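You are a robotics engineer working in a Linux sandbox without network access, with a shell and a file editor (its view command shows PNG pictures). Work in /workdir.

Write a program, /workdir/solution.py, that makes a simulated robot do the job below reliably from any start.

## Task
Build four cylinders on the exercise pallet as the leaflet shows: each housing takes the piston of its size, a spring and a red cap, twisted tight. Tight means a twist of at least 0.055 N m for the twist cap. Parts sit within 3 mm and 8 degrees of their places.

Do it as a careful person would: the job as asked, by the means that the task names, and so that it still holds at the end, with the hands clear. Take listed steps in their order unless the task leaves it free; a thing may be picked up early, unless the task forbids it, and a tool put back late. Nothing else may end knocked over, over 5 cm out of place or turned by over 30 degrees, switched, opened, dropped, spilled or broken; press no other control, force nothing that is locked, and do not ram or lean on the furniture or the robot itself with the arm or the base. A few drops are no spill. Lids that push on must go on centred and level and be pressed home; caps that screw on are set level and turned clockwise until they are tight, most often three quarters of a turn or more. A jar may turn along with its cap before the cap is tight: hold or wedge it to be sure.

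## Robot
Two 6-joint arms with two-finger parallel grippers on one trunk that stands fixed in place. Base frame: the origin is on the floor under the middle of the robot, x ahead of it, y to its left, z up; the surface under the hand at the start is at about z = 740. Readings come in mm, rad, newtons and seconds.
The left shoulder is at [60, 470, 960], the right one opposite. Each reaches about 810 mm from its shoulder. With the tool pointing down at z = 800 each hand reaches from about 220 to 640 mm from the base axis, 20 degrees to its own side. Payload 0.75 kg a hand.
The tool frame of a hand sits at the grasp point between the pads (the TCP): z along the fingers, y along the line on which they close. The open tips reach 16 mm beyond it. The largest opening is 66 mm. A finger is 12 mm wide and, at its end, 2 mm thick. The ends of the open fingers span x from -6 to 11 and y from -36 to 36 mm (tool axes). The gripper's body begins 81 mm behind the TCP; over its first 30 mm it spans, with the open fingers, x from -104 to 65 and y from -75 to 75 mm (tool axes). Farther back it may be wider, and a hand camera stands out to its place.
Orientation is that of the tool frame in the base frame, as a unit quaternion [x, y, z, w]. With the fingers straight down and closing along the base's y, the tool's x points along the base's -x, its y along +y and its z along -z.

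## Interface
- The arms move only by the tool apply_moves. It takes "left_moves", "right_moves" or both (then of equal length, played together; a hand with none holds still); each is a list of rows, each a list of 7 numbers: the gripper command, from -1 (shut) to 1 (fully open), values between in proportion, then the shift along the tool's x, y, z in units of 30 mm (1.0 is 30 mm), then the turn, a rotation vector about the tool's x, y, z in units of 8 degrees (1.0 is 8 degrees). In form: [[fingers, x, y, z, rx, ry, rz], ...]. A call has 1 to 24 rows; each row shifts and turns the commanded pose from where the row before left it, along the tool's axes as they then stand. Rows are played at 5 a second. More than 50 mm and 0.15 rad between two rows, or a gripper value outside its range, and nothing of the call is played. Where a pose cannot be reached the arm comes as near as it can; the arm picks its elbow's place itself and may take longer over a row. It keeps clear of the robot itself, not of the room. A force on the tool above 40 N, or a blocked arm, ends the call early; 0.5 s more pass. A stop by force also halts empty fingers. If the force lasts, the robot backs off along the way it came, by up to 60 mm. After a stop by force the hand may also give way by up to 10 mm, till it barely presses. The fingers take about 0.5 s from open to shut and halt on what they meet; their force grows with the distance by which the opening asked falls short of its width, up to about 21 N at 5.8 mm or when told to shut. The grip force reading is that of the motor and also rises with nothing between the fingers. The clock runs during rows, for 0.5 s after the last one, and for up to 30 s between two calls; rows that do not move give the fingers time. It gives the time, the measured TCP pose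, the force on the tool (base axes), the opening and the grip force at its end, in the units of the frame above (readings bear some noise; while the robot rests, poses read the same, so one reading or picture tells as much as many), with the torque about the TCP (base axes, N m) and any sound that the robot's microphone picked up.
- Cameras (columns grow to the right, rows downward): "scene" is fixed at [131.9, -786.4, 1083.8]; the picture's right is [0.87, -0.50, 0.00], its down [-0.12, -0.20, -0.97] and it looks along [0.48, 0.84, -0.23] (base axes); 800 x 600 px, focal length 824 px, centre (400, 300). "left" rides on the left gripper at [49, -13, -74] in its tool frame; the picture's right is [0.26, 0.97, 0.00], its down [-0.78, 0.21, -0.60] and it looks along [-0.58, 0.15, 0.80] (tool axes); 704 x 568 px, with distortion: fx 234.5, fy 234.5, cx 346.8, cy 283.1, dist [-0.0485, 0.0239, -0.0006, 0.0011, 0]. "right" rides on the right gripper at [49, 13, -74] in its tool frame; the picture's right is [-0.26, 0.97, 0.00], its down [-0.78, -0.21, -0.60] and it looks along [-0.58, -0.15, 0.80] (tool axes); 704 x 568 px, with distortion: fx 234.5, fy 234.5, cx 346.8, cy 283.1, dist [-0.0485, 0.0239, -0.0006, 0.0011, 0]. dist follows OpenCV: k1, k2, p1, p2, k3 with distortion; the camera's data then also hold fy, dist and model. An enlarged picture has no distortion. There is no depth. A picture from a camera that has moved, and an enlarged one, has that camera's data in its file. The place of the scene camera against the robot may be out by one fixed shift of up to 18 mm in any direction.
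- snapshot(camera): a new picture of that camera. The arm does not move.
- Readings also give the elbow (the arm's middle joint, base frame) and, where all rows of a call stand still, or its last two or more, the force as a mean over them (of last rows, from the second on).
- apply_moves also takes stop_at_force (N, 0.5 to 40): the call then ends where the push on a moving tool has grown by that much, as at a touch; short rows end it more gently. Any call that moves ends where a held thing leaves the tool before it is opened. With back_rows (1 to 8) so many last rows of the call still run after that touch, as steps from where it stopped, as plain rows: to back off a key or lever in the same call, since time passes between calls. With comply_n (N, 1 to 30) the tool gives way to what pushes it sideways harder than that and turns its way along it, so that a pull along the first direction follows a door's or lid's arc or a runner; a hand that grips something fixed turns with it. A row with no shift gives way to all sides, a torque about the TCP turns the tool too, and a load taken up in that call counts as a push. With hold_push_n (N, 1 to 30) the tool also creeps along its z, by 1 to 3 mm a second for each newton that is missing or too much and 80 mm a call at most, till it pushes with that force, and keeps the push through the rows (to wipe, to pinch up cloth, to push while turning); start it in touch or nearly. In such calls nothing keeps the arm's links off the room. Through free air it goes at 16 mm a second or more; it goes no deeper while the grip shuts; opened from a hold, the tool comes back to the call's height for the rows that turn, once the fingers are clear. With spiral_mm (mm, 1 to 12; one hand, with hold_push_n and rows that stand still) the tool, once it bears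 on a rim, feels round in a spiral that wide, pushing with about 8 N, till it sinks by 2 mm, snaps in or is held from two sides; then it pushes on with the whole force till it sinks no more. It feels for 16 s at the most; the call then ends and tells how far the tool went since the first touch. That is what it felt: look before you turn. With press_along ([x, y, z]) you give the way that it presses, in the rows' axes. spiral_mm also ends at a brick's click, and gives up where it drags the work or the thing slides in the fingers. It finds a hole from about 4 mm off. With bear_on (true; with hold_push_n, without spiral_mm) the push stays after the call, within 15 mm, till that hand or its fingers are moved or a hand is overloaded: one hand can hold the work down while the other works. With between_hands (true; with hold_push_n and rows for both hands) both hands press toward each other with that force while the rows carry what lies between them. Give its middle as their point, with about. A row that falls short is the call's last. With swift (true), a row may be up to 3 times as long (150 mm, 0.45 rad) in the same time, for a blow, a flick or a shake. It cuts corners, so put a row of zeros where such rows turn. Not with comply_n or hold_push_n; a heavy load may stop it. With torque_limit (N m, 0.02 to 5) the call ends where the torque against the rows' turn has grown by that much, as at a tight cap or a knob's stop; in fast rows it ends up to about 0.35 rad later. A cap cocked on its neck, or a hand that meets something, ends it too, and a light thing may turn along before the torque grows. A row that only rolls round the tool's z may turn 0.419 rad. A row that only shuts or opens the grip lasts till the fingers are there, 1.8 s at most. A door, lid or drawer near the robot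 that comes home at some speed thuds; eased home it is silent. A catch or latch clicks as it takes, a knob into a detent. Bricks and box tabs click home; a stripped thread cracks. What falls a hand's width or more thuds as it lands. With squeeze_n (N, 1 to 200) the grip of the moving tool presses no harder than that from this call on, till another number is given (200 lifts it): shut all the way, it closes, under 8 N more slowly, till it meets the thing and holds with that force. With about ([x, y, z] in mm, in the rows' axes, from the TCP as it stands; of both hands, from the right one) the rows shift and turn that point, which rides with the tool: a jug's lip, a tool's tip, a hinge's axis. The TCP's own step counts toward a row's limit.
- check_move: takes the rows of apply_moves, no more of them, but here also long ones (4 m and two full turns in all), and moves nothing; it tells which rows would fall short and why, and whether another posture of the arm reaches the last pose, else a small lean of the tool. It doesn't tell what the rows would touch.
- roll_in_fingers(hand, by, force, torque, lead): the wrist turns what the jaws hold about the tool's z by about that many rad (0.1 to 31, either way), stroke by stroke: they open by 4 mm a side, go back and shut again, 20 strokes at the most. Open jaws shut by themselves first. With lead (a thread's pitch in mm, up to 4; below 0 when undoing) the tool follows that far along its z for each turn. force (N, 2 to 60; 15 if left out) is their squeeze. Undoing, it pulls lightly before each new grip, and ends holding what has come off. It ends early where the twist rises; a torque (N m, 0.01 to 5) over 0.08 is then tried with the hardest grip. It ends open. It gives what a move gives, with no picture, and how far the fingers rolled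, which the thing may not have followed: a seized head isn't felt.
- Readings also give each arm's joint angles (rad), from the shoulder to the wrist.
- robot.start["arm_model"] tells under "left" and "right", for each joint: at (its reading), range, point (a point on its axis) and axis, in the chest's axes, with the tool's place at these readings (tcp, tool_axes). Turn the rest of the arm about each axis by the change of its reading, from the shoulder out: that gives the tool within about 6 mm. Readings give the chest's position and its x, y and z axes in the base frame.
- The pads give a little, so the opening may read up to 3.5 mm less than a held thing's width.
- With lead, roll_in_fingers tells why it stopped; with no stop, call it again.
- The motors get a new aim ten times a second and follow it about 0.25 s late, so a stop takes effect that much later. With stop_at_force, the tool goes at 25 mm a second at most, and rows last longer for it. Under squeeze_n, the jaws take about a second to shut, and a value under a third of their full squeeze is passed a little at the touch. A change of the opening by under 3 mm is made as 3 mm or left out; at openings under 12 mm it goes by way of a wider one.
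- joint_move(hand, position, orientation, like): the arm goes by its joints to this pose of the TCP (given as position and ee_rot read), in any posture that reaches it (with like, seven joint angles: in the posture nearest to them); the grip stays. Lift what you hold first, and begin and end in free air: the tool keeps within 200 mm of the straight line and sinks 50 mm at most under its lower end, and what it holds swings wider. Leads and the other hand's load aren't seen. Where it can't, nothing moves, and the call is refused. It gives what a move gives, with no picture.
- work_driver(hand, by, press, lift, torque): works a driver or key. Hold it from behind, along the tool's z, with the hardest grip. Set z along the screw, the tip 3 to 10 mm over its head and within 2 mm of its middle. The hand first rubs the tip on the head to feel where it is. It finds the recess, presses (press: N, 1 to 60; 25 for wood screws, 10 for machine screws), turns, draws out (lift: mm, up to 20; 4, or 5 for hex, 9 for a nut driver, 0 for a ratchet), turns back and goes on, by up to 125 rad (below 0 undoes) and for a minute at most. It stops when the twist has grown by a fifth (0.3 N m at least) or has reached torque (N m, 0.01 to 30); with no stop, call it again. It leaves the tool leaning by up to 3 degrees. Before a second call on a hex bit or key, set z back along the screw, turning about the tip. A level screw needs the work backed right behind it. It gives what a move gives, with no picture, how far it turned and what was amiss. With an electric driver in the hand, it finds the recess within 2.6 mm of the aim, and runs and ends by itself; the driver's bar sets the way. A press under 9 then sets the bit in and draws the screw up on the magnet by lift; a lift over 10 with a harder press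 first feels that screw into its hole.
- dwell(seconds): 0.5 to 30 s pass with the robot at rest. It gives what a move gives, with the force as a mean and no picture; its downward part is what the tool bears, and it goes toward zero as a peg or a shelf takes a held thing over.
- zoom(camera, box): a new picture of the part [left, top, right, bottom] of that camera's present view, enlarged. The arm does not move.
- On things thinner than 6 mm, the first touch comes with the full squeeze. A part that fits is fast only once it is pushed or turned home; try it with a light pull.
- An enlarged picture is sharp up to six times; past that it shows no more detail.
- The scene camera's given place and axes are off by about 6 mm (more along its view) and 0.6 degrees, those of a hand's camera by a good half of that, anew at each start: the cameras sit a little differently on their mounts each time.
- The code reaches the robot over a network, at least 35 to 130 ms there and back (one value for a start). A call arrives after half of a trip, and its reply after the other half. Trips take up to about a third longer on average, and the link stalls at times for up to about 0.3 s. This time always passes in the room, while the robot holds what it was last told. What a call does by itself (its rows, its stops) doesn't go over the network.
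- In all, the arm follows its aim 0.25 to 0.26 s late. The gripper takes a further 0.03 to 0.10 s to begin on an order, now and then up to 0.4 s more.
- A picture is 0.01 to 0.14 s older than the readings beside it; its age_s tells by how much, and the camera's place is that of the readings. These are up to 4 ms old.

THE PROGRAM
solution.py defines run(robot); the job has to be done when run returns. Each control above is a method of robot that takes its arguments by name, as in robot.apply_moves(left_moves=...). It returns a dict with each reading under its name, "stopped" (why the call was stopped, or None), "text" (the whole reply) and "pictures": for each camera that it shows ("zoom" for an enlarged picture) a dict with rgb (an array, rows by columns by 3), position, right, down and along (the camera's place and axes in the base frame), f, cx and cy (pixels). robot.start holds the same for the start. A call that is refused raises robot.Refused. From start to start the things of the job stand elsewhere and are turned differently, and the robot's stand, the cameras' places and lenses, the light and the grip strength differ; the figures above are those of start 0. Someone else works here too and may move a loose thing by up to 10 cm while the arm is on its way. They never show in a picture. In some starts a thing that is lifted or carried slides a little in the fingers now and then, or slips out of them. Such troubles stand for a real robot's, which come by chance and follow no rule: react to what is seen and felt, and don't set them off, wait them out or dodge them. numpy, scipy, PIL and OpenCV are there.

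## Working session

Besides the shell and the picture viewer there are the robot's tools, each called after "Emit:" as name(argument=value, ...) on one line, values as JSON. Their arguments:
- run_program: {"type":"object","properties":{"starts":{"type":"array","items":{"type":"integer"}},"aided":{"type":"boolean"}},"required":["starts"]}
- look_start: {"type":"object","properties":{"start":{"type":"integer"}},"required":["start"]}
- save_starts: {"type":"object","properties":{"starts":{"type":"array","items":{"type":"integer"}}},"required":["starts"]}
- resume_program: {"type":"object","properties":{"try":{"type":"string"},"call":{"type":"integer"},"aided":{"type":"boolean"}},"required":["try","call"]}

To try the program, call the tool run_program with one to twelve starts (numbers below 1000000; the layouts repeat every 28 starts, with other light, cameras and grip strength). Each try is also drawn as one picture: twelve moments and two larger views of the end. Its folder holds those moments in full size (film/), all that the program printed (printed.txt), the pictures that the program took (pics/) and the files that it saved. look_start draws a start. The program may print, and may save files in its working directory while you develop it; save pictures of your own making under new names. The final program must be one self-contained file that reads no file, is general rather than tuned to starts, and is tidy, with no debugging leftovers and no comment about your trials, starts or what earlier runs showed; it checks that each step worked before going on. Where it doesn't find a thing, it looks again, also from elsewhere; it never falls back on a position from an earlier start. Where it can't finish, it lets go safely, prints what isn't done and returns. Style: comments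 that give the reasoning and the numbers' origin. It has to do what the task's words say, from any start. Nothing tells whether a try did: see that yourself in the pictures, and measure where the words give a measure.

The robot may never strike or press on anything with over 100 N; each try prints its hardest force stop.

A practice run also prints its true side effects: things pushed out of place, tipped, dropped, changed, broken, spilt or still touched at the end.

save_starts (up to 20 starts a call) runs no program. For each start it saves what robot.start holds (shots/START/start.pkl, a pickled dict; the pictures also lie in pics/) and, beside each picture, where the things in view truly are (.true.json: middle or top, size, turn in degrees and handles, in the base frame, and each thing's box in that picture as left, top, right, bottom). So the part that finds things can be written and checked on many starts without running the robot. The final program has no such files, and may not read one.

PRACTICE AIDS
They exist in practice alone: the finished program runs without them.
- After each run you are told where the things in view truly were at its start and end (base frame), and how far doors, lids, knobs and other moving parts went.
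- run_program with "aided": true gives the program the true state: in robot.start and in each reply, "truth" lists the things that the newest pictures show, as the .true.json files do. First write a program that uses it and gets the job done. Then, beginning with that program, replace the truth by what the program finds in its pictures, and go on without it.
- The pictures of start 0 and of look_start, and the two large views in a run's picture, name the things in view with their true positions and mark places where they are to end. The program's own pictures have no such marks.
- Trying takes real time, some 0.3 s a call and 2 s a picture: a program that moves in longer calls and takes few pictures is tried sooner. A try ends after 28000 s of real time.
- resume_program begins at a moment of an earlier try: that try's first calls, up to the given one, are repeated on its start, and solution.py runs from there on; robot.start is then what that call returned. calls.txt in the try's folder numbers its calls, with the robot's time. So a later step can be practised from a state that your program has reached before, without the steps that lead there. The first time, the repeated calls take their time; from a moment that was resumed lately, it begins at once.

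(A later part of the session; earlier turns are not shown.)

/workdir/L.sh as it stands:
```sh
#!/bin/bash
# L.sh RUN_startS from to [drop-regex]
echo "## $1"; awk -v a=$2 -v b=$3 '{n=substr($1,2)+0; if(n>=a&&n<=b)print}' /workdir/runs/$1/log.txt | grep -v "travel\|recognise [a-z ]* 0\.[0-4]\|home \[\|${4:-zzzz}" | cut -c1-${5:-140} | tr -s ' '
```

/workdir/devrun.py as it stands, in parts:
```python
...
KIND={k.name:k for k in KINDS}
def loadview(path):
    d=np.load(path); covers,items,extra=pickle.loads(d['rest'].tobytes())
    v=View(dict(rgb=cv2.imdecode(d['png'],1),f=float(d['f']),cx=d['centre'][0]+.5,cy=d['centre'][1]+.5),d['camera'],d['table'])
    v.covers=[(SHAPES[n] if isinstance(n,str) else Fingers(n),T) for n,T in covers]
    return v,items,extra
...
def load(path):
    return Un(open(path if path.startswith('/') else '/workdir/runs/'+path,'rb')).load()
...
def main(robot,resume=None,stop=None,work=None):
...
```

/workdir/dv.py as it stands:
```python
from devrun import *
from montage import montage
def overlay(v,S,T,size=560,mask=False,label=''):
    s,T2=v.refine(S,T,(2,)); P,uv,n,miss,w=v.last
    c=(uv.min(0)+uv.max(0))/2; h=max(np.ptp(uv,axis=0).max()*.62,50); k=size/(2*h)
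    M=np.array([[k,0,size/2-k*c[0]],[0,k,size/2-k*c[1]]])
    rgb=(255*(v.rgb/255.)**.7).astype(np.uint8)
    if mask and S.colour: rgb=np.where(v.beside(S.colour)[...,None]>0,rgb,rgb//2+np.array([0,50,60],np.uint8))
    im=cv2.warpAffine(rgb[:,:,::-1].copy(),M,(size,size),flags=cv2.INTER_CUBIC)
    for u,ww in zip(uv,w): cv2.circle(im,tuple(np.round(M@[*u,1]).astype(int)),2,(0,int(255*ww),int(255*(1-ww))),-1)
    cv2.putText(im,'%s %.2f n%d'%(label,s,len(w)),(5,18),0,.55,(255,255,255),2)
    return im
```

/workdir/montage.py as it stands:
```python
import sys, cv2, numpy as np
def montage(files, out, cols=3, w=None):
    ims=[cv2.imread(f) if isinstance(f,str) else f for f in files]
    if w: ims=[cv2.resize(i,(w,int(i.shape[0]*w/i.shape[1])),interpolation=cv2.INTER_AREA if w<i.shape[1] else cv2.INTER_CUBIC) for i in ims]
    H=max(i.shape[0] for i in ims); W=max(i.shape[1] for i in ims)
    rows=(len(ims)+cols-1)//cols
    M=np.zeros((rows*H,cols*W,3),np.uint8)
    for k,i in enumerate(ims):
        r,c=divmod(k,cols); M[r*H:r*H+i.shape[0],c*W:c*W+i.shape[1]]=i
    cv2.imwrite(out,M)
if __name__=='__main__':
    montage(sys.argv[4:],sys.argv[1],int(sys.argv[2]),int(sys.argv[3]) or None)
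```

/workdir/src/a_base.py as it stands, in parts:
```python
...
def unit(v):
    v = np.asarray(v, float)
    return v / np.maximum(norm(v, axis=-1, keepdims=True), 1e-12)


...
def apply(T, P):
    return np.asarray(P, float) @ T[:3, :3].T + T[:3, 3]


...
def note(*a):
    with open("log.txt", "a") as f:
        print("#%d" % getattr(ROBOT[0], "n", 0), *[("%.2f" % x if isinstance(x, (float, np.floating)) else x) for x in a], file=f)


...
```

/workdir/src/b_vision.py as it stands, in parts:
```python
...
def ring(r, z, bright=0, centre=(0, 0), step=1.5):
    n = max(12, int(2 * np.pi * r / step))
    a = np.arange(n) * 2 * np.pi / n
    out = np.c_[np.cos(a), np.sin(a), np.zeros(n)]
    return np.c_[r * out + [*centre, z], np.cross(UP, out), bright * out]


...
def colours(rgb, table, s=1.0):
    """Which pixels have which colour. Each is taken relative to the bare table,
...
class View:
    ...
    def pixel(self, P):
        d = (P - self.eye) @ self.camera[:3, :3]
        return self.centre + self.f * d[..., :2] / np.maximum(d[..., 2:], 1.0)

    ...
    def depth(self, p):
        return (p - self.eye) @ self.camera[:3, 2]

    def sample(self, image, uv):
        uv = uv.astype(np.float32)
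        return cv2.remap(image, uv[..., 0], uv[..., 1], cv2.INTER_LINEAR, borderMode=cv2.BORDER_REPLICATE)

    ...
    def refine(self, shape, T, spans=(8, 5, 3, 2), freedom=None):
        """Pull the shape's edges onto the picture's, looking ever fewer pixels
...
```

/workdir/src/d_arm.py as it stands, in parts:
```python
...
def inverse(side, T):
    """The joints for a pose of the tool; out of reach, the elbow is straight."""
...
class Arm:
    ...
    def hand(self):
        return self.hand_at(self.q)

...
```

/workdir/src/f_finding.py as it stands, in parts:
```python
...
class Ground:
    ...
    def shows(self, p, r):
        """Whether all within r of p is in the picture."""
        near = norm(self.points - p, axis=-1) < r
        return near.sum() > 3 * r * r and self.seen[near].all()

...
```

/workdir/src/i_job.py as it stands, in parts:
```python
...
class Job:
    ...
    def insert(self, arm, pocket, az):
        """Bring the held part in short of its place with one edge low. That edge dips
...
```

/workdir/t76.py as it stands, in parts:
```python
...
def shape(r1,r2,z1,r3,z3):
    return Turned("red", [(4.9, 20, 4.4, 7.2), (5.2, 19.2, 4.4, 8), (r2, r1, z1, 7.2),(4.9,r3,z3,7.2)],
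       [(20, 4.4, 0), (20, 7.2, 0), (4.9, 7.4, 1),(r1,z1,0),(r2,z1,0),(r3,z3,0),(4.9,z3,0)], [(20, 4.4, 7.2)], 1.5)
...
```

View /workdir/v/m.png

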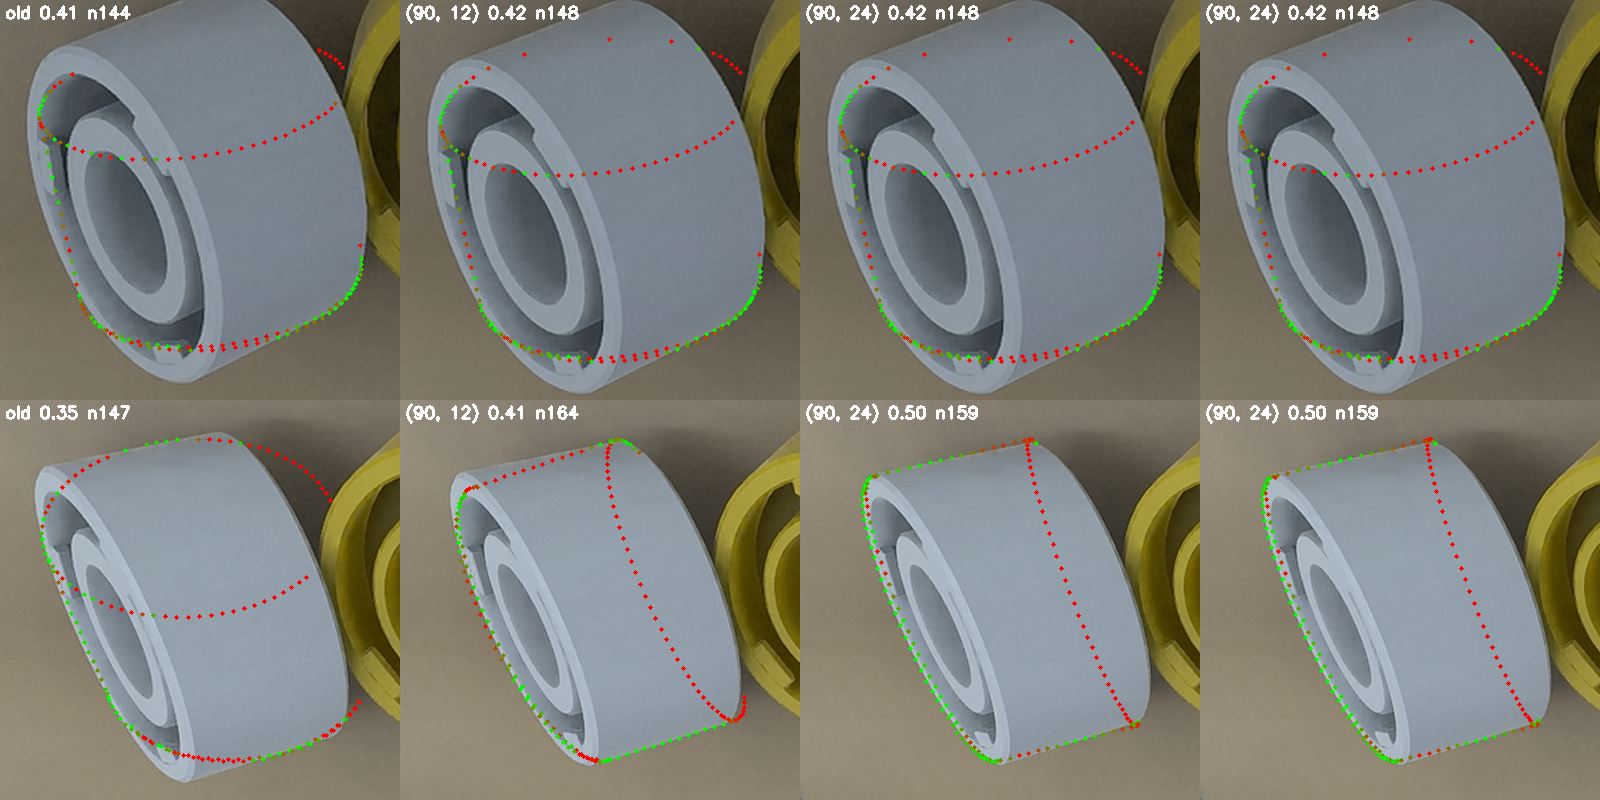

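```bash
cd /workdir && cat > t82.py <<'E'
from dv import *
import random,collections
random.seed(2)
def tint2(view,kind,T):
    P=apply(T,np.concatenate([ring(0.8*r,z,step=r/3)[:,:3] for r,z0,z1 in kind.hull for z in np.arange(z0+1,z1,3)]))
    P=P[view.shows(P)]
    if len(P)<5: return np.nan,np.nan
    col=lambda P: colours(view.sample(view.rgb,view.pixel(P)[None]),view.table,0.7)[kind.shape.colour].mean()
    # halo
    uv=view.pixel(apply(T,kind.skin)); hull=uv[ConvexHull(uv).vertices]
    c=hull.mean(0); per=view.f/view.depth(T[:3,3])
    pts=np.concatenate([a+(b-a)*np.arange(0,1,min(1,per*2/norm(b-a)))[:,None] for a,b in zip(hull,np.roll(hull,1,0))])
    pts=pts+unit(pts-c)*per*3
    return col(P),colours(view.sample(view.rgb,pts[None]),view.table,0.7)[kind.shape.colour].mean()
R=collections.defaultdict(list)
for tag in ('rec','watch','held','seated','astray'):
    F=glob.glob('runs/060_*/x*_%s.npz'%tag); random.shuffle(F)
    for f in F[:700]:
        d=np.load(f); name=pickle.loads(d['rest'].tobytes())[1][0][0]
        if name not in KIND or name=='black spring' or len(R[tag,name])>=45: continue
        v,items,_=loadview(f); k=KIND[name]; T=items[0][1]
        s=v.refine(k.shape,T,(2,))[0]
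        if s<.35: continue
        R[tag,name].append((s,*tint2(v,k,T),len(v.last[0]),f[14:17]+':'+f.split('/x')[1][:4]))
for key,L in R.items():
    A=np.array([l[:4] for l in L if l[0]>.62])
    if len(A): print(key,len(A),'tint',np.round(np.nanpercentile(A[:,1],[0,5,50])*100),'halo',np.round(np.nanpercentile(A[:,2],[50,95,100])*100),'n',A[:,3].min())
    print('    ',' | '.join('%s %.2f t%.2f h%.2f n%d'%(l[4],*l[:4]) for l in L if (l[0]<=.62 and l[0]>.44) or (l[0]>.62 and (l[1]<.7 or l[2]>.5)))[:900])
E
OMP_NUM_THREADS=1 python3 t82.py
```

```text
('rec', 'red cap') 45 tint [100. 100. 100.] halo [0. 0. 0.] n 162.0
     
('rec', 'blue piston') 34 tint [ 19.  72. 100.] halo [ 0. 20. 27.] n 186.0
     291:0175 0.49 t0.12 h0.11 n243 | 290:0251 0.48 t0.12 h0.30 n248 | 283:0325 0.65 t0.19 h0.20 n246 | 291:0052 0.68 t0.20 h0.27 n246 | 291:0258 0.52 t0.31 h0.17 n225 | 291:0248 0.50 t0.12 h0.27 n250
('rec', 'brass piston') 27 tint [ 90.  96. 100.] halo [0. 0. 0.] n 164.0
     285:0052 0.54 t0.50 h0.57 n117
('rec', 'green housing') 25 tint [92. 94. 99.] halo [0. 0. 0.] n 386.0
     
('rec', 'yellow housing') 19 tint [100. 100. 100.] halo [0. 0. 0.] n 150.0
     
('rec', 'silver housing') 16 tint [65. 75. 91.] halo [ 23. 100. 100.] n 246.0
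     285:0150 0.49 t0.88 h0.86 n271 | 285:0128 0.54 t0.91 h0.90 n273 | 285:0255 0.64 t0.90 h0.81 n271 | 285:0277 0.62 t1.00 h1.00 n273 | 285:0154 0.58 t0.89 h0.88 n271 | 285:0244 0.61 t1.00 h1.00 n271 | 285:0257 0.48 t1.00 h0.56 n273 | 285:0263 0.60 t1.00 h1.00 n273 | 285:0251 0.63 t1.00 h1.00 n273 | 285:0331 0.66 t1.00 h0.66 n273 | 285:0227 0.45 t1.00 h0.61 n273 | 283:0039 0.79 t0.65 h0.10 n392 | 285:0137 0.47 t1.00 h0.91 n181 | 285:0161 0.46 t0.78 h0.67 n179 | 285:0129 0.51 t0.90 h0.77 n171 | 285:0256 0.72 t0.99 h0.70 n246 | 285:0267 0.59 t1.00 h0.88 n273 | 285:0330 0.46 t0.81 h0.67 n161 | 285:0295 0.63 t1.00 h1.00 n273
('watch', 'blue piston') 42 tint [100. 100. 100.] halo [0. 0. 5.] n 138.0
     286:0390 0.59 t1.00 h0.00 n282 | 287:0403 0.57 t1.00 h0.00 n273 | 283:0359 0.58 t1.00 h0.00 n237
('watch', 'green housing') 45 tint [ 96.  99. 100.] halo [0. 0. 0.] n 364.0
     
('watch', 'brass piston') 32 tint [ 94.  98. 100.] halo [0. 3. 7.] n 175.0
     288:0152 0.49 t0.74 h0.00 n152 | 288:0213 0.60 t0.98 h0.00 n264 | 287:0226 0.55 t1.00 h0.00 n198 | 288:0209 0.56 t1.00 h0.00 n263 | 287:0260 0.60 t1.00 h0.00 n264 | 288:0234 0.53 t1.00 h0.00 n196 | 287:0188 0.44 t0.71 h0.00 n153 | 288:0166 0.61 t0.94 h0.00 n177 | 288:0230 0.62 t0.98 h0.00 n264 | 287:0290 0.56 t1.00 h0.00 n262 | 286:0224 0.56 t1.00 h0.00 n201 | 291:0285 0.54 t1.00 h0.00 n263
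('watch', 'red cap') 41 tint [ 96.  96. 100.] halo [0. 0. 0.] n 146.0
     288:0804 0.47 tnan hnan n35 | 288:0770 0.52 tnan hnan n21
('watch', 'yellow housing') 26 tint [ 99. 100. 100.] halo [0. 1. 2.] n 144.0
     
('watch', 'silver housing') 30 tint [84. 88. 97.] halo [ 5. 73. 78.] n 365.0
     287:0079 0.80 t1.00 h0.71 n388 | 284:0076 0.81 t0.92 h0.78 n379 | 287:0082 0.79 t1.00 h0.72 n371 | 284:0073 0.80 t0.97 h0.74 n396
('held', 'blue piston') 39 tint [ 94.  96. 100.] halo [ 4.  8. 15.] n 132.0
     280:0221 0.59 t0.86 h0.04 n155 | 283:0399 0.60 t0.96 h0.06 n260 | 290:0291 0.57 t0.93 h0.04 n249 | 291:0379 0.61 t0.98 h0.06 n214 | 291:0407 0.56 t0.96 h0.04 n242 | 282:0223 0.60 t0.99 h0.06 n167
('held', 'brass piston') 16 tint [88. 88. 93.] halo [0. 0. 0.] n 158.0
     282:0173 0.56 t0.91 h0.00 n222 | 291:0290 0.48 t0.88 h0.00 n225 | 287:0231 0.58 t0.98 h0.00 n175 | 283:0169 0.53 t0.84 h0.00 n219 | 281:0174 0.61 t0.82 h0.00 n170 | 287:0330 0.54 t0.90 h0.00 n211 | 288:0240 0.54 t0.99 h0.00 n167 | 290:0182 0.54 t0.78 h0.00 n191 | 287:0207 0.60 t1.00 h0.00 n156 | 289:0170 0.60 t0.86 h0.00 n197 | 287:0296 0.51 t1.00 h0.00 n193 | 284:0187 0.62 t0.92 h0.00 n210 | 288:0272 0.53 t0.88 h0.00 n175 | 280:0190 0.52 t0.70 h0.00 n204
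('held', 'silver housing') 22 tint [88. 89. 98.] halo [73. 77. 79.] n 358.0
     280:0060 0.78 t0.98 h0.67 n363 | 284:0080 0.73 t0.88 h0.62 n375 | 280:0066 0.81 t0.94 h0.73 n363 | 290:0058 0.79 t1.00 h0.74 n359 | 282:0064 0.73 t0.97 h0.77 n367 | 291:0068 0.77 t1.00 h0.73 n360 | 281:0073 0.81 t0.97 h0.74 n366 | 281:0061 0.77 t0.97 h0.66 n366 | 282:0052 0.70 t0.97 h0.77 n367 | 286:0053 0.78 t0.98 h0.74 n372 | 288:0056 0.71 t0.91 h0.70 n365 | 290:0065 0.80 t0.99 h0.76 n358 | 289:0055 0.76 t0.97 h0.69 n366 | 291:0075 0.77 t0.97 h0.79 n360 | 288:0063 0.75 t0.90 h0.71 n365 | 284:0090 0.75 t0.89 h0.60 n375 | 289:0066 0.81 t0.97 h0.73 n364 | 283:0054 0.79 t0.97 h0.66 n364 | 287:0092 0.77 t0.98 h0.76 n367 | 287:0066 0.75 t0.98 h0.74 n366 | 287:0086 0.75 t1.00 h0.76 n369 | 286:0059 0.78 t0.97 h0.77 n372
('held', 'red cap') 43 tint [100. 100. 100.] halo [16. 23. 23.] n 131.0
     284:0655 0.60 t1.00 h0.17 n137 | 290:0851 0.55 t1.00 h0.11 n139
('held', 'yellow housing') 23 tint [ 99. 100. 100.] halo [2. 4. 5.] n 142.0
     
('held', 'green housing') 45 tint [ 98.  99. 100.] halo [0. 3. 6.] n 358.0
     
('seated', 'green housing') 24 tint [ 98.  98. 100.] halo [0. 1. 2.] n 379.0
     
('seated', 'red cap') 40 tint [ 96.  96. 100.] halo [0. 4. 5.] n 154.0
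     
('seated', 'yellow housing') 11 tint [100. 100. 100.] halo [0. 0. 0.] n 377.0
     
('seated', 'silver housing') 12 tint [92. 93. 96.] halo [68. 75. 76.] n 389.0
     283:0063 0.74 t0.97 h0.73 n396 | 291:0078 0.71 t0.95 h0.76 n391 | 290:0068 0.73 t0.99 h0.67 n389 | 284:0093 0.71 t0.97 h0.69 n397 | 288:0066 0.69 t0.95 h0.67 n396 | 287:0095 0.72 t0.96 h0.74 n395 | 286:0062 0.80 t0.99 h0.70 n395 | 289:0069 0.74 t0.98 h0.67 n397 | 284:0068 0.73 t0.96 h0.65 n399 | 282:0067 0.68 t0.93 h0.68 n394 | 281:0076 0.77 t0.95 h0.67 n393 | 280:0069 0.78 t0.94 h0.67 n391
('astray', 'red cap') 16 tint [100. 100. 100.] halo [0. 0. 0.] n 22.0
     288:0841 0.62 tnan hnan n47 | 288:0799 0.58 t0.00 h0.00 n68 | 288:0729 0.61 tnan hnan n28 | 288:0736 0.54 t0.00 h0.00 n44 | 288:0705 0.58 t0.00 h0.00 n49 | 288:0778 0.57 t0.00 h0.00 n34 | 288:0745 0.60 tnan hnan n31 | 288:0756 0.61 t0.00 h0.00 n42 | 288:0699 0.60 tnan hnan n31 | 288:0835 0.59 tnan hnan n43 | 288:0767 0.61 t0.00 h0.00 n47
('astray', 'green housing') 2 tint [ 99.  99. 100.] halo [0. 0. 0.] n 399.0
     
('astray', 'blue piston') 3 tint [100. 100. 100.] halo [0. 0. 0.] n 293.0
     
('astray', 'silver housing') 2 tint [98. 98. 98.] halo [67. 67. 67.] n 398.0
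     287:0077 0.77 t0.98 h0.67 n399 | 284:0071 0.80 t0.98 h0.67 n398
```

```bash
cd /workdir && grep -h "twist\|GAIN" runs/060_start28[0-4]/log.txt runs/060_start286/log.txt | sed 's/drift.*F/F/' | cut -c1-100 | head -90; ./L.sh 060_start281 520 540 'zzz' 160 | head -30; grep -n "STOPPED" runs/060_*/log.txt
```

```text
#622   twist left lean 30.00 F 25.30 [5.7 5.4 4.8 7.4]
#632   twist left lean 30.00 F 28.60 [18.2 18.2  9.4 16. ]
#642   twist left lean 30.00 F 23.40 [16.6  6.6  6.1  8.9]
#643  GAIN 7.23 3
#682   twist right lean 45.00 F 26.50 [6.4 5.5 7.1 1.6]
#692   twist right lean 45.00 F 24.40 [18.9 11.6  5.6  7.6]
#702   twist right lean 40.00 F 21.90 [21.8  7.9  7.3  9.1]
#712   twist right lean 40.00 F 22.60 [20.3 14.3  5.4 11.2]
#713  GAIN 6.52 4
#777   twist left lean 15.00 F 22.30 [-1.4  4.6  2.1 14.4]
#787   twist left lean 15.00 F 22.60 [12.1 16.  21.8 13.1]
#797   twist left lean 15.00 F 23.00 [14.4 20.  18.3 10.8]
#798  GAIN 15.33 3
#836   twist right lean 20.00 F 23.10 [ 6.3  3.4  3.2 12.6]
#848   twist right lean 20.00 F 21.50 [14.  18.4  7.4  9.1]
#858   twist right lean 20.00 F 21.70 [15.2 23.9 12.  13.9]
#859  GAIN 10.87 3
#521   twist left lean 30.00 F 22.00 [2.5 6.2 4.  9.4]
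#543   twist left lean 30.00 F 25.40 [12.1 12.5 12.9 12.5]
#554   twist left lean 30.00 F 20.30 [18.1  8.7  6.4  4.6]
#555  GAIN 7.55 3
#592   twist right lean 45.00 F 23.90 [ 8.5  2.7  6.8 18.3]
#603   twist right lean 45.00 F 23.80 [20.6 -4.2 12.3 16.3]
#613   twist right lean 45.00 F 23.00 [17.7  8.1  2.4 16.8]
#625   twist right lean 45.00 F 26.40 [19.5  7.4  4.2 -4.6]
#636   twist right lean 45.00 F 26.40 [18.7  8.3  5.9  7. ]
#647   twist right lean 45.00 F 24.90 [15.6 -8.7  7.1  4.3]
#648  GAIN 1.81 6
#683   twist right lean 35.00 F 24.10 [3.5 6.1 2.  7. ]
#693   twist right lean 35.00 F 22.30 [12.8 11.6  8.2  3.7]
#704   twist right lean 35.00 F 21.20 [11.4  9.3  6.7 11.6]
#705  GAIN 6.17 3
#740   twist right lean 20.00 F 21.50 [0.5 2.8 0.7 9.7]
#751   twist right lean 20.00 F 26.20 [15.9 11.2  1.  19.2]
#762   twist right lean 20.00 F 21.80 [11.8 11.7  2.7  8.8]
#763  GAIN 7.74 3
#613   twist left lean 30.00 F 23.50 [2.1 8.2 7.3 9.9]
#624   twist left lean 30.00 F 23.60 [18.1 13.8  9.2 14. ]
#634   twist left lean 30.00 F 22.60 [14.  18.9 11.6 11.2]
#635  GAIN 8.39 3
#722   twist right lean 45.00 F 24.10 [ 5.9 -2.   6.9 16.4]
#732   twist right lean 45.00 F 22.80 [16.  17.8  9.8 13.3]
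#742   twist right lean 40.00 F 22.80 [16.9  6.2 12.9 13.8]
#743  GAIN 9.66 3
#777   twist right lean 35.00 F 24.40 [5.6 4.  8.5 3.8]
#787   twist right lean 35.00 F 22.50 [14.1 12.3 10.1  3.3]
#797   twist right lean 35.00 F 22.00 [18.1  1.1 11.6  6.4]
#808   twist right lean 35.00 F 21.80 [16.5 15.6 13.9 11.7]
#809  GAIN 6.79 4
#847   twist right lean 20.00 F 23.60 [ 0.5 -3.1  2.4 12.4]
#857   twist right lean 20.00 F 22.40 [20.6 10.7 12.4 12.1]
#867   twist right lean 20.00 F 22.10 [16.6 18.9 10.9  5.5]
#868  GAIN 15.10 3
#612   twist left lean 30.00 F 22.50 [0.2 4.7 4.1 6.4]
#622   twist left lean 30.00 F 27.50 [18.2  7.8 11.2 16.7]
#633   twist left lean 30.00 F 22.80 [17.5 21.5 12.5 13.7]
#634  GAIN 11.80 3
#670   twist right lean 45.00 F 25.80 [8.  4.1 9.  6.8]
#680   twist right lean 45.00 F 23.90 [21.8  9.7 14.4 16.5]
#690   twist right lean 45.00 F 23.10 [23.1 11.1  8.  13.1]
#691  GAIN 7.66 3
#749   twist left lean 15.00 F 19.50 [-1.1  3.   6.5 13.9]
#759   twist left lean 15.00 F 22.10 [15.2 19.1 15.3 16. ]
#769   twist left lean 15.00 F 23.70 [16.2 21.9 20.1 14.3]
#770  GAIN 15.19 3
#808   twist right lean 20.00 F 23.10 [ 1.   0.   5.  10.8]
#818   twist right lean 20.00 F 22.60 [15.4  8.3 13.5 14. ]
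#828   twist right lean 20.00 F 23.20 [11.8 16.4 12.2 14.7]
#829  GAIN 10.91 3
#609   twist left lean 25.00 F 23.40 [7.3 7.1 3.8 8.9]
#619   twist left lean 25.00 F 21.90 [17.1 18.9  9.5  2.9]
#629   twist left lean 25.00 F 21.50 [18.5 15.5  7.1 10.4]
#630  GAIN 8.38 3
#666   twist right lean 45.00 F 24.00 [10.1  2.6 10.9 16.1]
#676   twist right lean 45.00 F 23.10 [18.8 19.4  8.8 13.7]
#686   twist right lean 45.00 F 23.20 [16.4 17.3  8.2 13.6]
#687  GAIN 6.95 3
#723   twist right lean 35.00 F 25.10 [ 3.   9.   5.8 10.7]
#734   twist right lean 35.00 F 22.90 [13.4 19.1 13.9 13.5]
#744   twist right lean 35.00 F 22.40 [21.6 21.5 12.1  7.9]
#745  GAIN 10.96 3
#799   twist right lean 20.00 F 22.80 [ 3.6  8.   9.7 15.1]
#809   twist right lean 20.00 F 21.60 [17.7 12.6 11.2 16.1]
#819   twist right lean 20.00 F 22.10 [21.5 12.9 10.3 12. ]
#820  GAIN 7.27 3
#927   twist left lean 30.00 F 23.30 [-0.5 -0.2  2.1  2.6]
#937   twist left lean 30.00 F 29.50 [16.3 12.9  4.6  6.3]
#957   twist left lean 30.00 F 25.40 [ 7.6 10.   7.6 11.8]
#958  GAIN 9.38 3
#996   twist right lean 45.00 F 26.70 [ 4.7 -3.8  3.5 10. ]
## 060_start281
#521 twist left lean 30.00 drift [-0.6 0.5 -2.7] F 22.00 [2.5 6.2 4. 9.4]
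#524 TRUE housing[576 67] t0 z[789 814] cap[576 67] t0 z[810 818] yaw 26 REL 281
#524 seated? red cap True 0.88 [-1. -1.2 -0.3] tilt 0.38
#531 STOPPED stopped in row 3 (left hand): the force on the tool passed its limit at 40 N (the readings are from after the stop); the commanded pose is now the 
#531 MISHAP stopped in row 3 (left hand): the force on the tool passed its limit at 40 N (the readings are from after the stop); the commanded pose is now the m
#535 TRUE housing[576 69] t0 z[789 814] cap[576 69] t0 z[810 818] yaw 12 REL 280
#535 seated? red cap True 0.89 [ 0. -0.3 -0.4] tilt 0.36
runs/060_start281/log.txt:425:#531 STOPPED stopped in row 3 (left hand): the force on the tool passed its limit at 40 N (the readings are from after the stop); the commanded pose is now the measured one
runs/060_start283/log.txt:549:#709 STOPPED stopped in row 4 (right hand): the held thing left the tool; the commanded pose is now the measured one
runs/060_start286/log.txt:706:#946 STOPPED stopped in row 3 (left hand): the force on the tool passed its limit at 40 N (the readings are from after the stop); the commanded pose is now the measured one
```

```bash
cd /workdir && cat L.sh; sed -n 418,428p runs/060_start281/log.txt | cut -c1-150; sed -n 520,533p runs/060_start281/calls.txt | cut -c1-200;  sed -n 697,708p runs/060_start286/log.txt | cut -c1-150; sed -n 936,948p runs/060_start286/calls.txt | cut -c1-200; grep -B8 "LAG" runs/060_start289/log.txt | cut -c1-150
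```

```text
#!/bin/bash
# L.sh RUN_startS from to [drop-regex]
echo "## $1"; awk -v a=$2 -v b=$3 '{n=substr($1,2)+0; if(n>=a&&n<=b)print}' /workdir/runs/$1/log.txt | grep -v "travel\|recognise [a-z ]* 0\.[0-4]\|home \[\|${4:-zzzz}" | cut -c1-${5:-140} | tr -s ' '
#516     home [0.3 0.4 0.5]
#521   twist left lean 30.00 drift [-0.6  0.5 -2.7] F 22.00 [2.5 6.2 4.  9.4]
#522   travel left [565.2  73.7 843.3] lift 0 rows 12 q [-0.8  0.8  1.   0.4  0.8 -0.7]
#524       TRUE housing[576  67] t0 z[789 814] cap[576  67] t0 z[810 818] yaw 26 REL 281
#524  seated? red cap True 0.88 [-1.  -1.2 -0.3] tilt 0.38
#526     home [-2.4 -3.4  0.1]
#527     home [ 0.6 -0.9  0.8]
#531 STOPPED stopped in row 3 (left hand): the force on the tool passed its limit at 40 N (the readings are from after the stop); the commanded pose i
#531 MISHAP stopped in row 3 (left hand): the force on the tool passed its limit at 40 N (the readings are from after the stop); the commanded pose is
#533   travel left [565.4  72.2 843.3] lift 0 rows 10 q [-0.8  0.8  1.   0.4  0.8 -0.7]
#535       TRUE housing[576  69] t0 z[789 814] cap[576  69] t0 z[810 818] yaw 12 REL 280
520 797.5 s apply_moves
521 798.9 s apply_moves
522 800.5 s apply_moves
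523 803.9 s apply_moves
524 804.0 s zoom
525 805.7 s apply_moves
526 807.1 s apply_moves
527 809.6 s apply_moves
528 811.4 s apply_moves
529 812.9 s apply_moves
530 814.1 s apply_moves
531 815.8 s apply_moves
532 817.7 s apply_moves
533 820.1 s apply_moves
#928   travel left [564.9  72.4 843.3] lift 0 rows 12 q [-0.7  0.8  1.   0.3  0.8 -0.7]
#930       TRUE housing[576  68] t0 z[789 814] cap[576  68] t0 z[810 818] yaw 22 REL 209
#930  seated? red cap True 0.89 [ 0.  -1.1 -0.3] tilt 0.44
#932     home [ 0.9 -0.8  1. ]
#937   twist left lean 30.00 drift [-5.1  0.1 -3.2] F 29.50 [16.3 12.9  4.6  6.3]
#938   travel left [564.6  72.4 843.3] lift 0 rows 12 q [-0.7  0.8  1.   0.3  0.8 -0.7]
#940       TRUE housing[576  68] t0 z[789 814] cap[576  68] t0 z[810 818] yaw 14 REL 209
#940  seated? red cap True 0.89 [-0.1 -0.9 -0.6] tilt 0.38
#942     home [ 0.8 -1.   1.1]
#946 STOPPED stopped in row 3 (left hand): the force on the tool passed its limit at 40 N (the readings are from after the stop); the commanded pose i
#946 MISHAP stopped in row 3 (left hand): the force on the tool passed its limit at 40 N (the readings are from after the stop); the commanded pose is
#948   travel left [564.4  72.5 843.3] lift 0 rows 8 q [-0.7  0.8  1.   0.3  0.8 -0.7]
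936 1435.5 s apply_moves
937 1436.8 s apply_moves
938 1438.4 s apply_moves
939 1441.7 s apply_moves
940 1441.8 s zoom
941 1443.3 s apply_moves
942 1444.7 s apply_moves
943 1446.5 s apply_moves
944 1447.9 s apply_moves
945 1449.1 s apply_moves
946 1450.3 s apply_moves
947 1451.8 s apply_moves
948 1454.2 s apply_moves
#335     lower [-1.1  0.3 28.1] push 0.70
#336     lower [-0.1  0.1 26.2] push 0.79
#337     lower [-0.5  0.1 24.7] push 1.29
#338     lower [ 0.1  0.3 21.6] push 0.19
#339     lower [ 1.   0.3 21. ] push 0.65
#340     lower [ 0.9  0.3 20. ] push 0.65
#341   held 0.74 slid [0. 0. 0.] swung 0.00 pitch 33.67 w 13.70 y 0.03
#341   down [ 0.9  0.3 20. ] spare 3.84 tilt [-8.   0.2]
#343 LAG right 15.44 0.02
--
#500     home [-0.9  0.1  0. ]
#505   twist left lean 30.00 drift [-1.7  1.2 -1.7] F 23.70 [ 3.1  3.1  6.9 13.7]
#506   travel left [563.1  68.3 843.3] lift 0 rows 12 q [-0.8  0.8  1.   0.4  0.8 -0.6]
#508       TRUE housing[575  68] t0 z[789 814] cap[575  68] t0 z[810 818] yaw -20 REL 237
#508  seated? red cap True 0.88 [-1.  -1.2 -0.1] tilt 0.57
#510     home [-0.2 -0.5 -0.5]
#515   twist left lean 30.00 drift [-3.1  1.3 -2.4] F 24.90 [ 3.1 13.3 18.6  6.1]
#516   travel left [561.8  68.4 843.3] lift 0 rows 12 q [-0.8  0.8  1.   0.4  0.8 -0.6]
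#517 LAG left 36.95 0.07
```

```bash
cd /workdir && grep -A14 "^#516" runs/060_start289/log.txt | cut -c1-170; sed -n 512,524p runs/060_start289/calls.txt; grep -h "LAG" runs/060_*/log.txt runs/054_*/log.txt | awk '{print $4}' | sort -n | tail -8
```

```text
#516   travel left [561.8  68.4 843.3] lift 0 rows 12 q [-0.8  0.8  1.   0.4  0.8 -0.6]
#517 LAG left 36.95 0.07
#517 MISHAP the arm fell short
#519   travel left [561.8  68.4 843.3] lift 0 rows 3 q [-0.8  0.8  1.   0.4  0.8 -0.6]
#521       TRUE housing[577  68] t0 z[789 814] cap[577  68] t0 z[810 818] yaw -28 REL 237
#521  seated? red cap True 0.82 [ 0.9 -1.3  1.3] tilt 0.95
#523     home [-5.1 -1.3 -1. ]
#524     home [-0.7 -0.3 -0. ]
#529   twist left lean 30.00 drift [-3.6 -0.2 -1.8] F 27.20 [17.9 19.2  7.9  9.5]
#530  GAIN 8.98 3
#531       TRUE housing[575  69] t0 z[789 814] cap[575  69] t0 z[810 818] yaw -37 REL 237
#531  seated? red cap True 0.74 [-1.   0.3  0.1] tilt 0.54
#531 ===== 3 far right t 799 real 1304
#531   travel left [330. 329. 900.] lift 0 rows 14 q [-0.5 -0.   2.1  0.1  1.  -0.4]
#532   travel right [ 615.1 -224.7  910.5] lift 0 rows 15 q [ 0.4  0.9  0.6 -0.   1.4 -0.1]
512 770.8 s apply_moves
513 772.0 s apply_moves
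514 773.3 s apply_moves
515 774.5 s apply_moves
516 776.6 s apply_moves
517 780.0 s apply_moves
518 781.4 s apply_moves
519 782.3 s joint_move
520 783.8 s apply_moves
521 784.0 s zoom
522 785.4 s apply_moves
523 787.9 s apply_moves
524 790.3 s apply_moves
15.44
15.57
16.55
20.90
36.95
```

```bash
cd /workdir && cp -r src src_bak_060 && grep "=====\|CHAOS" runs/060_start289/log.txt | sed -n 10,22p | cut -c1-100; cat > solution.py <<'E'
import sys; sys.path.insert(0,'/workdir')
import devrun
from devrun import *
_p=Arm.play
def play(arm,aims,**o):
    _p(arm,aims,**o)
    if arm.robot.n>=500: note('   PLAY',len(aims),'hand',arm.hand[:3,3],'aim',(arm.aim@TIP)[:3,3],'dq',(inverse(arm.side,arm.aim)-arm.q)*1000,'F',np.array(arm.reply[arm.side+'_force']),'|',arm.reply['text'][:60].replace('\n',' '))
Arm.play=play
def run(robot): devrun.main(robot,resume='060_start289/ck_3_far_left.pkl',stop='3 far right')
E
```

```text
#345 ===== 2 far right t 514 real 842
#376 ===== 2 near left t 563 real 910
#405 ===== 2 near right t 603 real 980
#451 ===== 3 far left t 666 real 1100
#531 ===== 3 far right t 799 real 1304
#589 ===== 3 near left t 887 real 1433
#647 ===== 3 near right t 975 real 1557
#708 ===== end t 1068 real 1661
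```

Emit:
resume_program(try="060_start289", call=451, aided=true)

```text
start 289: the program ran to its end; ended at 750 s after 55 calls; force stops 0; side effects: none; picture: runs/061_start289/film.png
truly, at the start (base frame, mm): narrow housing middle [586.0, 373.0, 760.0], turned 52.0 degrees; narrow piston middle [487.0, 235.0, 760.0], turned 50.0 degrees; piston spring middle [524.0, -180.0, 756.0], turned 20.0 degrees; wide housing middle [484.0, 331.0, 760.0], turned -166.0 degrees; wide piston middle [604.0, 178.0, 760.0], turned -130.0 degrees; piston spring middle [665.0, -371.0, 756.0], turned 16.0 degrees; wide housing middle [671.0, 418.0, 759.0], turned -155.0 degrees; wide piston middle [432.0, 404.0, 747.0], turned -142.0 degrees; piston spring middle [509.0, -257.0, 756.0], turned -159.0 degrees; wide housing middle [585.0, 238.0, 760.0], turned 154.0 degrees; wide piston middle [525.0, 196.0, 760.0], turned -90.0 degrees; piston spring middle [443.0, -240.0, 748.0], turned -64.0 degrees; twist cap middle [626.0, -135.0, 762.0], turned -92.0 degrees; twist cap middle [623.0, -205.0, 762.0], turned -67.0 degrees; twist cap middle [620.0, -274.0, 762.0], turned -42.0 degrees; twist cap middle [618.0, -344.0, 762.0], turned -17.0 degrees
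truly, at the end (base frame, mm): narrow housing middle [575.0, 68.0, 801.0], turned -30.0 degrees; narrow piston middle [575.0, 69.0, 804.0], turned 78.0 degrees; piston spring middle [575.0, 69.0, 804.0], turned -42.0 degrees; wide housing middle [576.0, 0.0, 801.0], turned -58.0 degrees; wide piston middle [464.0, 69.0, 804.0], turned -148.0 degrees; wide housing middle [465.0, 0.0, 801.0], turned 155.0 degrees; wide piston middle [464.0, 0.0, 804.0], turned -132.0 degrees; wide housing middle [465.0, 68.0, 801.0], turned 139.0 degrees; wide piston middle [576.0, 0.0, 804.0], turned -160.0 degrees; twist cap middle [575.0, 68.0, 814.0], turned -89.0 degrees; twist cap middle [623.0, -204.0, 762.0], turned -67.0 degrees; twist cap middle [621.0, -274.0, 762.0], turned -42.0 degrees; twist cap middle [618.0, -343.0, 762.0], turned -17.0 degrees; exercise pallet middle [521.0, 35.0, 772.0], turned -90.0 degrees; pallet fixture middle [520.0, 35.0, 755.0], turned -90.0 degrees; cylinder leaflet middle [815.0, 16.0, 873.0], turned -88.0 degrees
stop
calls 506 real 523
```

```bash
cd /workdir && tail -32 runs/061_start289/log.txt | cut -c1-220; grep -A45 "===== 3 far left" runs/060_start289/log.txt | cut -c1-100 | grep -v "home\|lower" | head -30
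```

```text
#472   held 0.70 slid [ 0.1  0.1 -0.1] swung 0.19 pitch 44.10 w 38.20 y 0.39
#472   down [ 0.6 -0.1 24.1] spare 0.57 tilt [1.8 0.3]
#474   travel right [ 330. -329.  900.] lift 0 rows 17 q [ 0.5 -0.1  2.1 -0.   1.   0.4]
#475   travel left [562.8  69.7 843.3] lift 0 rows 13 q [-0.8  0.8  1.   0.4  0.8 -0.6]
#477       TRUE housing[576  68] t0 z[789 814] cap[576  68] t0 z[811 819] yaw -16 REL 345
#477  seated? red cap True 0.85 [ 0.1 -0.9  0.4] tilt 0.67
#479     home [ 0.4 -0.8 -1.3]
#484   twist left lean 30.00 drift [-2.4  0.1 -1.6] F 24.50 [ 2.3  7.   6.8 12.2]
#485   travel left [563.   68.7 843.3] lift 0 rows 12 q [-0.8  0.8  1.   0.4  0.8 -0.6]
#487       TRUE housing[575  69] t0 z[789 814] cap[575  69] t0 z[810 818] yaw -17 REL 301
#487  seated? red cap True 0.86 [-1.2 -0.1 -0. ] tilt 0.73
#489     home [ 0.2 -0.7 -0.3]
#494   twist left lean 30.00 drift [-3.3 -1.9 -1.6] F 23.80 [20.8 20.8  6.8 11.1]
#495   travel left [561.7  69.5 843.3] lift 0 rows 12 q [-0.8  0.8  1.   0.4  0.8 -0.6]
#497       TRUE housing[575  69] t0 z[789 814] cap[575  69] t0 z[810 818] yaw -24 REL 301
#497  seated? red cap True 0.87 [-1.2 -0.6 -0. ] tilt 0.68
#499     home [-0.4  1.3 -0.4]
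#500    PLAY 6 hand [574.5  65.5 819.7] aim [553.6  66.2 773.2] dq [-12.6  47.3  47.4 -24.5  -1.2 -24.6] F [ 3.8 -1.3 23.4] | time_s: 742.8 left_position: [571.1, 61.8, 837.4] left_ee_ro
#501    PLAY 4 hand [571.7  64.8 819.8] aim [556.2  70.2 776.4] dq [ -3.5  45.2  42.  -12.9  -0.7  -6.8] F [ 5.1 -5.  24.5] | time_s: 744.4 left_position: [568.1, 62.4, 836.7] left_ee_ro
#502    PLAY 3 hand [570.9  63.6 819.6] aim [558.7  73.3 773.7] dq [ 3.6 50.4 38.2 -6.1 -2.1  8.6] F [ 1.6 -3.  25.4] | time_s: 745.6 left_position: [567.6, 62.8, 835.6] left_ee_ro
#503    PLAY 3 hand [571.1  61.8 819.6] aim [561.   76.8 770. ] dq [11.1 54.3 38.2 -3.5 -0.1 26.2] F [-8.7  5.6 23.2] | time_s: 746.8 left_position: [568.5, 62.6, 834.5] left_ee_ro
#504    PLAY 3 hand [570.1  60.6 819.6] aim [563.1  81.1 767.7] dq [17.2 58.7 30.7 12.8  9.7 26.2] F [-6.9  3.1 23.6] | time_s: 748.1 left_position: [568.4, 62.9, 833.3] left_ee_ro
#504   twist left lean 30.00 drift [-2.5 -0.8 -1.6] F 23.60 [ 7.8 11.9 12.7  7.9]
#505    PLAY 5 hand [565.4  61.5 826.2] aim [573.5  59.  845.3] dq [  4.1 -35.   10.2  -3.7 -17.3   0. ] F [-1.1 -0.1 -3.5] | time_s: 749.9 left_position: [564.4, 63.8, 839.9] left_ee_ro
#505  GAIN 8.10 3
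#506       TRUE housing[575  68] t0 z[789 814] cap[575  68] t0 z[810 818] yaw -30 REL 301
#506  seated? red cap True 0.80 [-1.1 -0.3 -0. ] tilt 0.39
#506 ===== 3 far right t 749 real 523
#506 zoom 10 rows 0 time 8.81
#506 snapshot 1 rows 0 time 0.97
#506 apply_moves 44 rows 248 time 77.62
#506 cpu 4.33
#451 ===== 3 far left t 666 real 1100
#451   travel right [ 607.7 -163.1  909.1] lift 0 rows 9 q [ 0.5  0.9  0.6 -0.   1.3 -0.1]
#454   recognise red cap 0.84 [ 620.6 -138.9  762.1] tilt 0.46 low 758.01 tint 1.00
#454  grasp right cost 7.44 lean 45.00 pitch 45.00 way [ 0.4  0.5 -1. ] span 40 open 56
#454   travel right [ 583.1 -128.8  803.8] lift 0 rows 15 q [ 0.8  0.9  1.2 -0.9  0.8  1.6]
#456   watch red cap 0.76 moved [-0.9  0.2  0.1] tilt 0.61 low 758.02
#460   watch red cap 0.79 moved [-0.4  0.   0.4] tilt 0.51 low 758.41
#461   shut miss [ 0.7  0.5 -0. ] w 38.20
#462   travel right [342.1 -34.3 770.7] lift 0.15 rows 15 q [ 1.3  1.   1.  -0.7  1.5  2.1]
#464   held 0.73 slid [-0.8  0.4 -1.1] swung 1.76 pitch 43.77 w 38.20 y 0.30
#469   set down 1.56 tilt 3.42
#471   travel right [353.6 -39.4 910.5] lift 0 rows 21 q [ 1.   0.5  1.3 -0.   1.1 -0.1]
#474   recognise red cap 0.79 [347.7 -25.9 744.8] tilt 2.80 low 740.12 tint 1.00
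#474  grasp left cost 1.57 lean 25.00 pitch 25.00 way [ 0.5 -0.4 -1. ] span 40 open 56
#474   travel right [ 330. -329.  900.] lift 0 rows 13 q [ 0.5 -0.1  2.1 -0.   1.   0.4]
#475   travel left [338.8 -10.5 785.7] lift 0 rows 14 q [-1.1  0.6  1.6  0.1  0.5  0.1]
#477   watch red cap 0.90 moved [ 0.7 -0.9 -1.5] tilt 0.33 low 739.24
#480   watch red cap 0.87 moved [-0.   0.2  0.3] tilt 0.43 low 739.50
#481   shut miss [-0.7 -1.7 -0.8] w 38.20
#482   travel left [558.6  69.9 843.6] lift 0.10 rows 12 q [-0.7  0.9  0.9  0.1  0.9  0.1]
#484   held 0.74 slid [-0.8 -0.1  0.4] swung 0.37 pitch 24.49 w 38.20 y -0.12
#485       TRUE housing[576  68] t0 z[789 814] cap[562  72] t3 z[836 846] yaw -17 REL 282
#485     housing 0.61 [-0.2 -1.1  1.3] n 189
#494       TRUE housing[576  68] t0 z[789 814] cap[577  68] t3 z[810 821] yaw -17 REL 281
#494   held 0.82 slid [ 0.1 -0.  -0.2] swung 0.20 pitch 24.66 w 38.20 y -0.15
#494   down [ 0.5  0.5 22.4] spare 2.29 tilt [2.6 0. ]
#496   travel left [562.8  69.7 843.3] lift 0 rows 7 q [-0.8  0.8  1.   0.4  0.8 -0.6]
#498       TRUE housing[576  68] t0 z[789 814] cap[576  68] t0 z[811 819] yaw -17 REL 281
#498  seated? red cap True 0.83 [ 0.2 -1.3  0.7] tilt 0.69
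#505   twist left lean 30.00 drift [-1.7  1.2 -1.7] F 23.70 [ 3.1  3.1  6.9 13.7]
```

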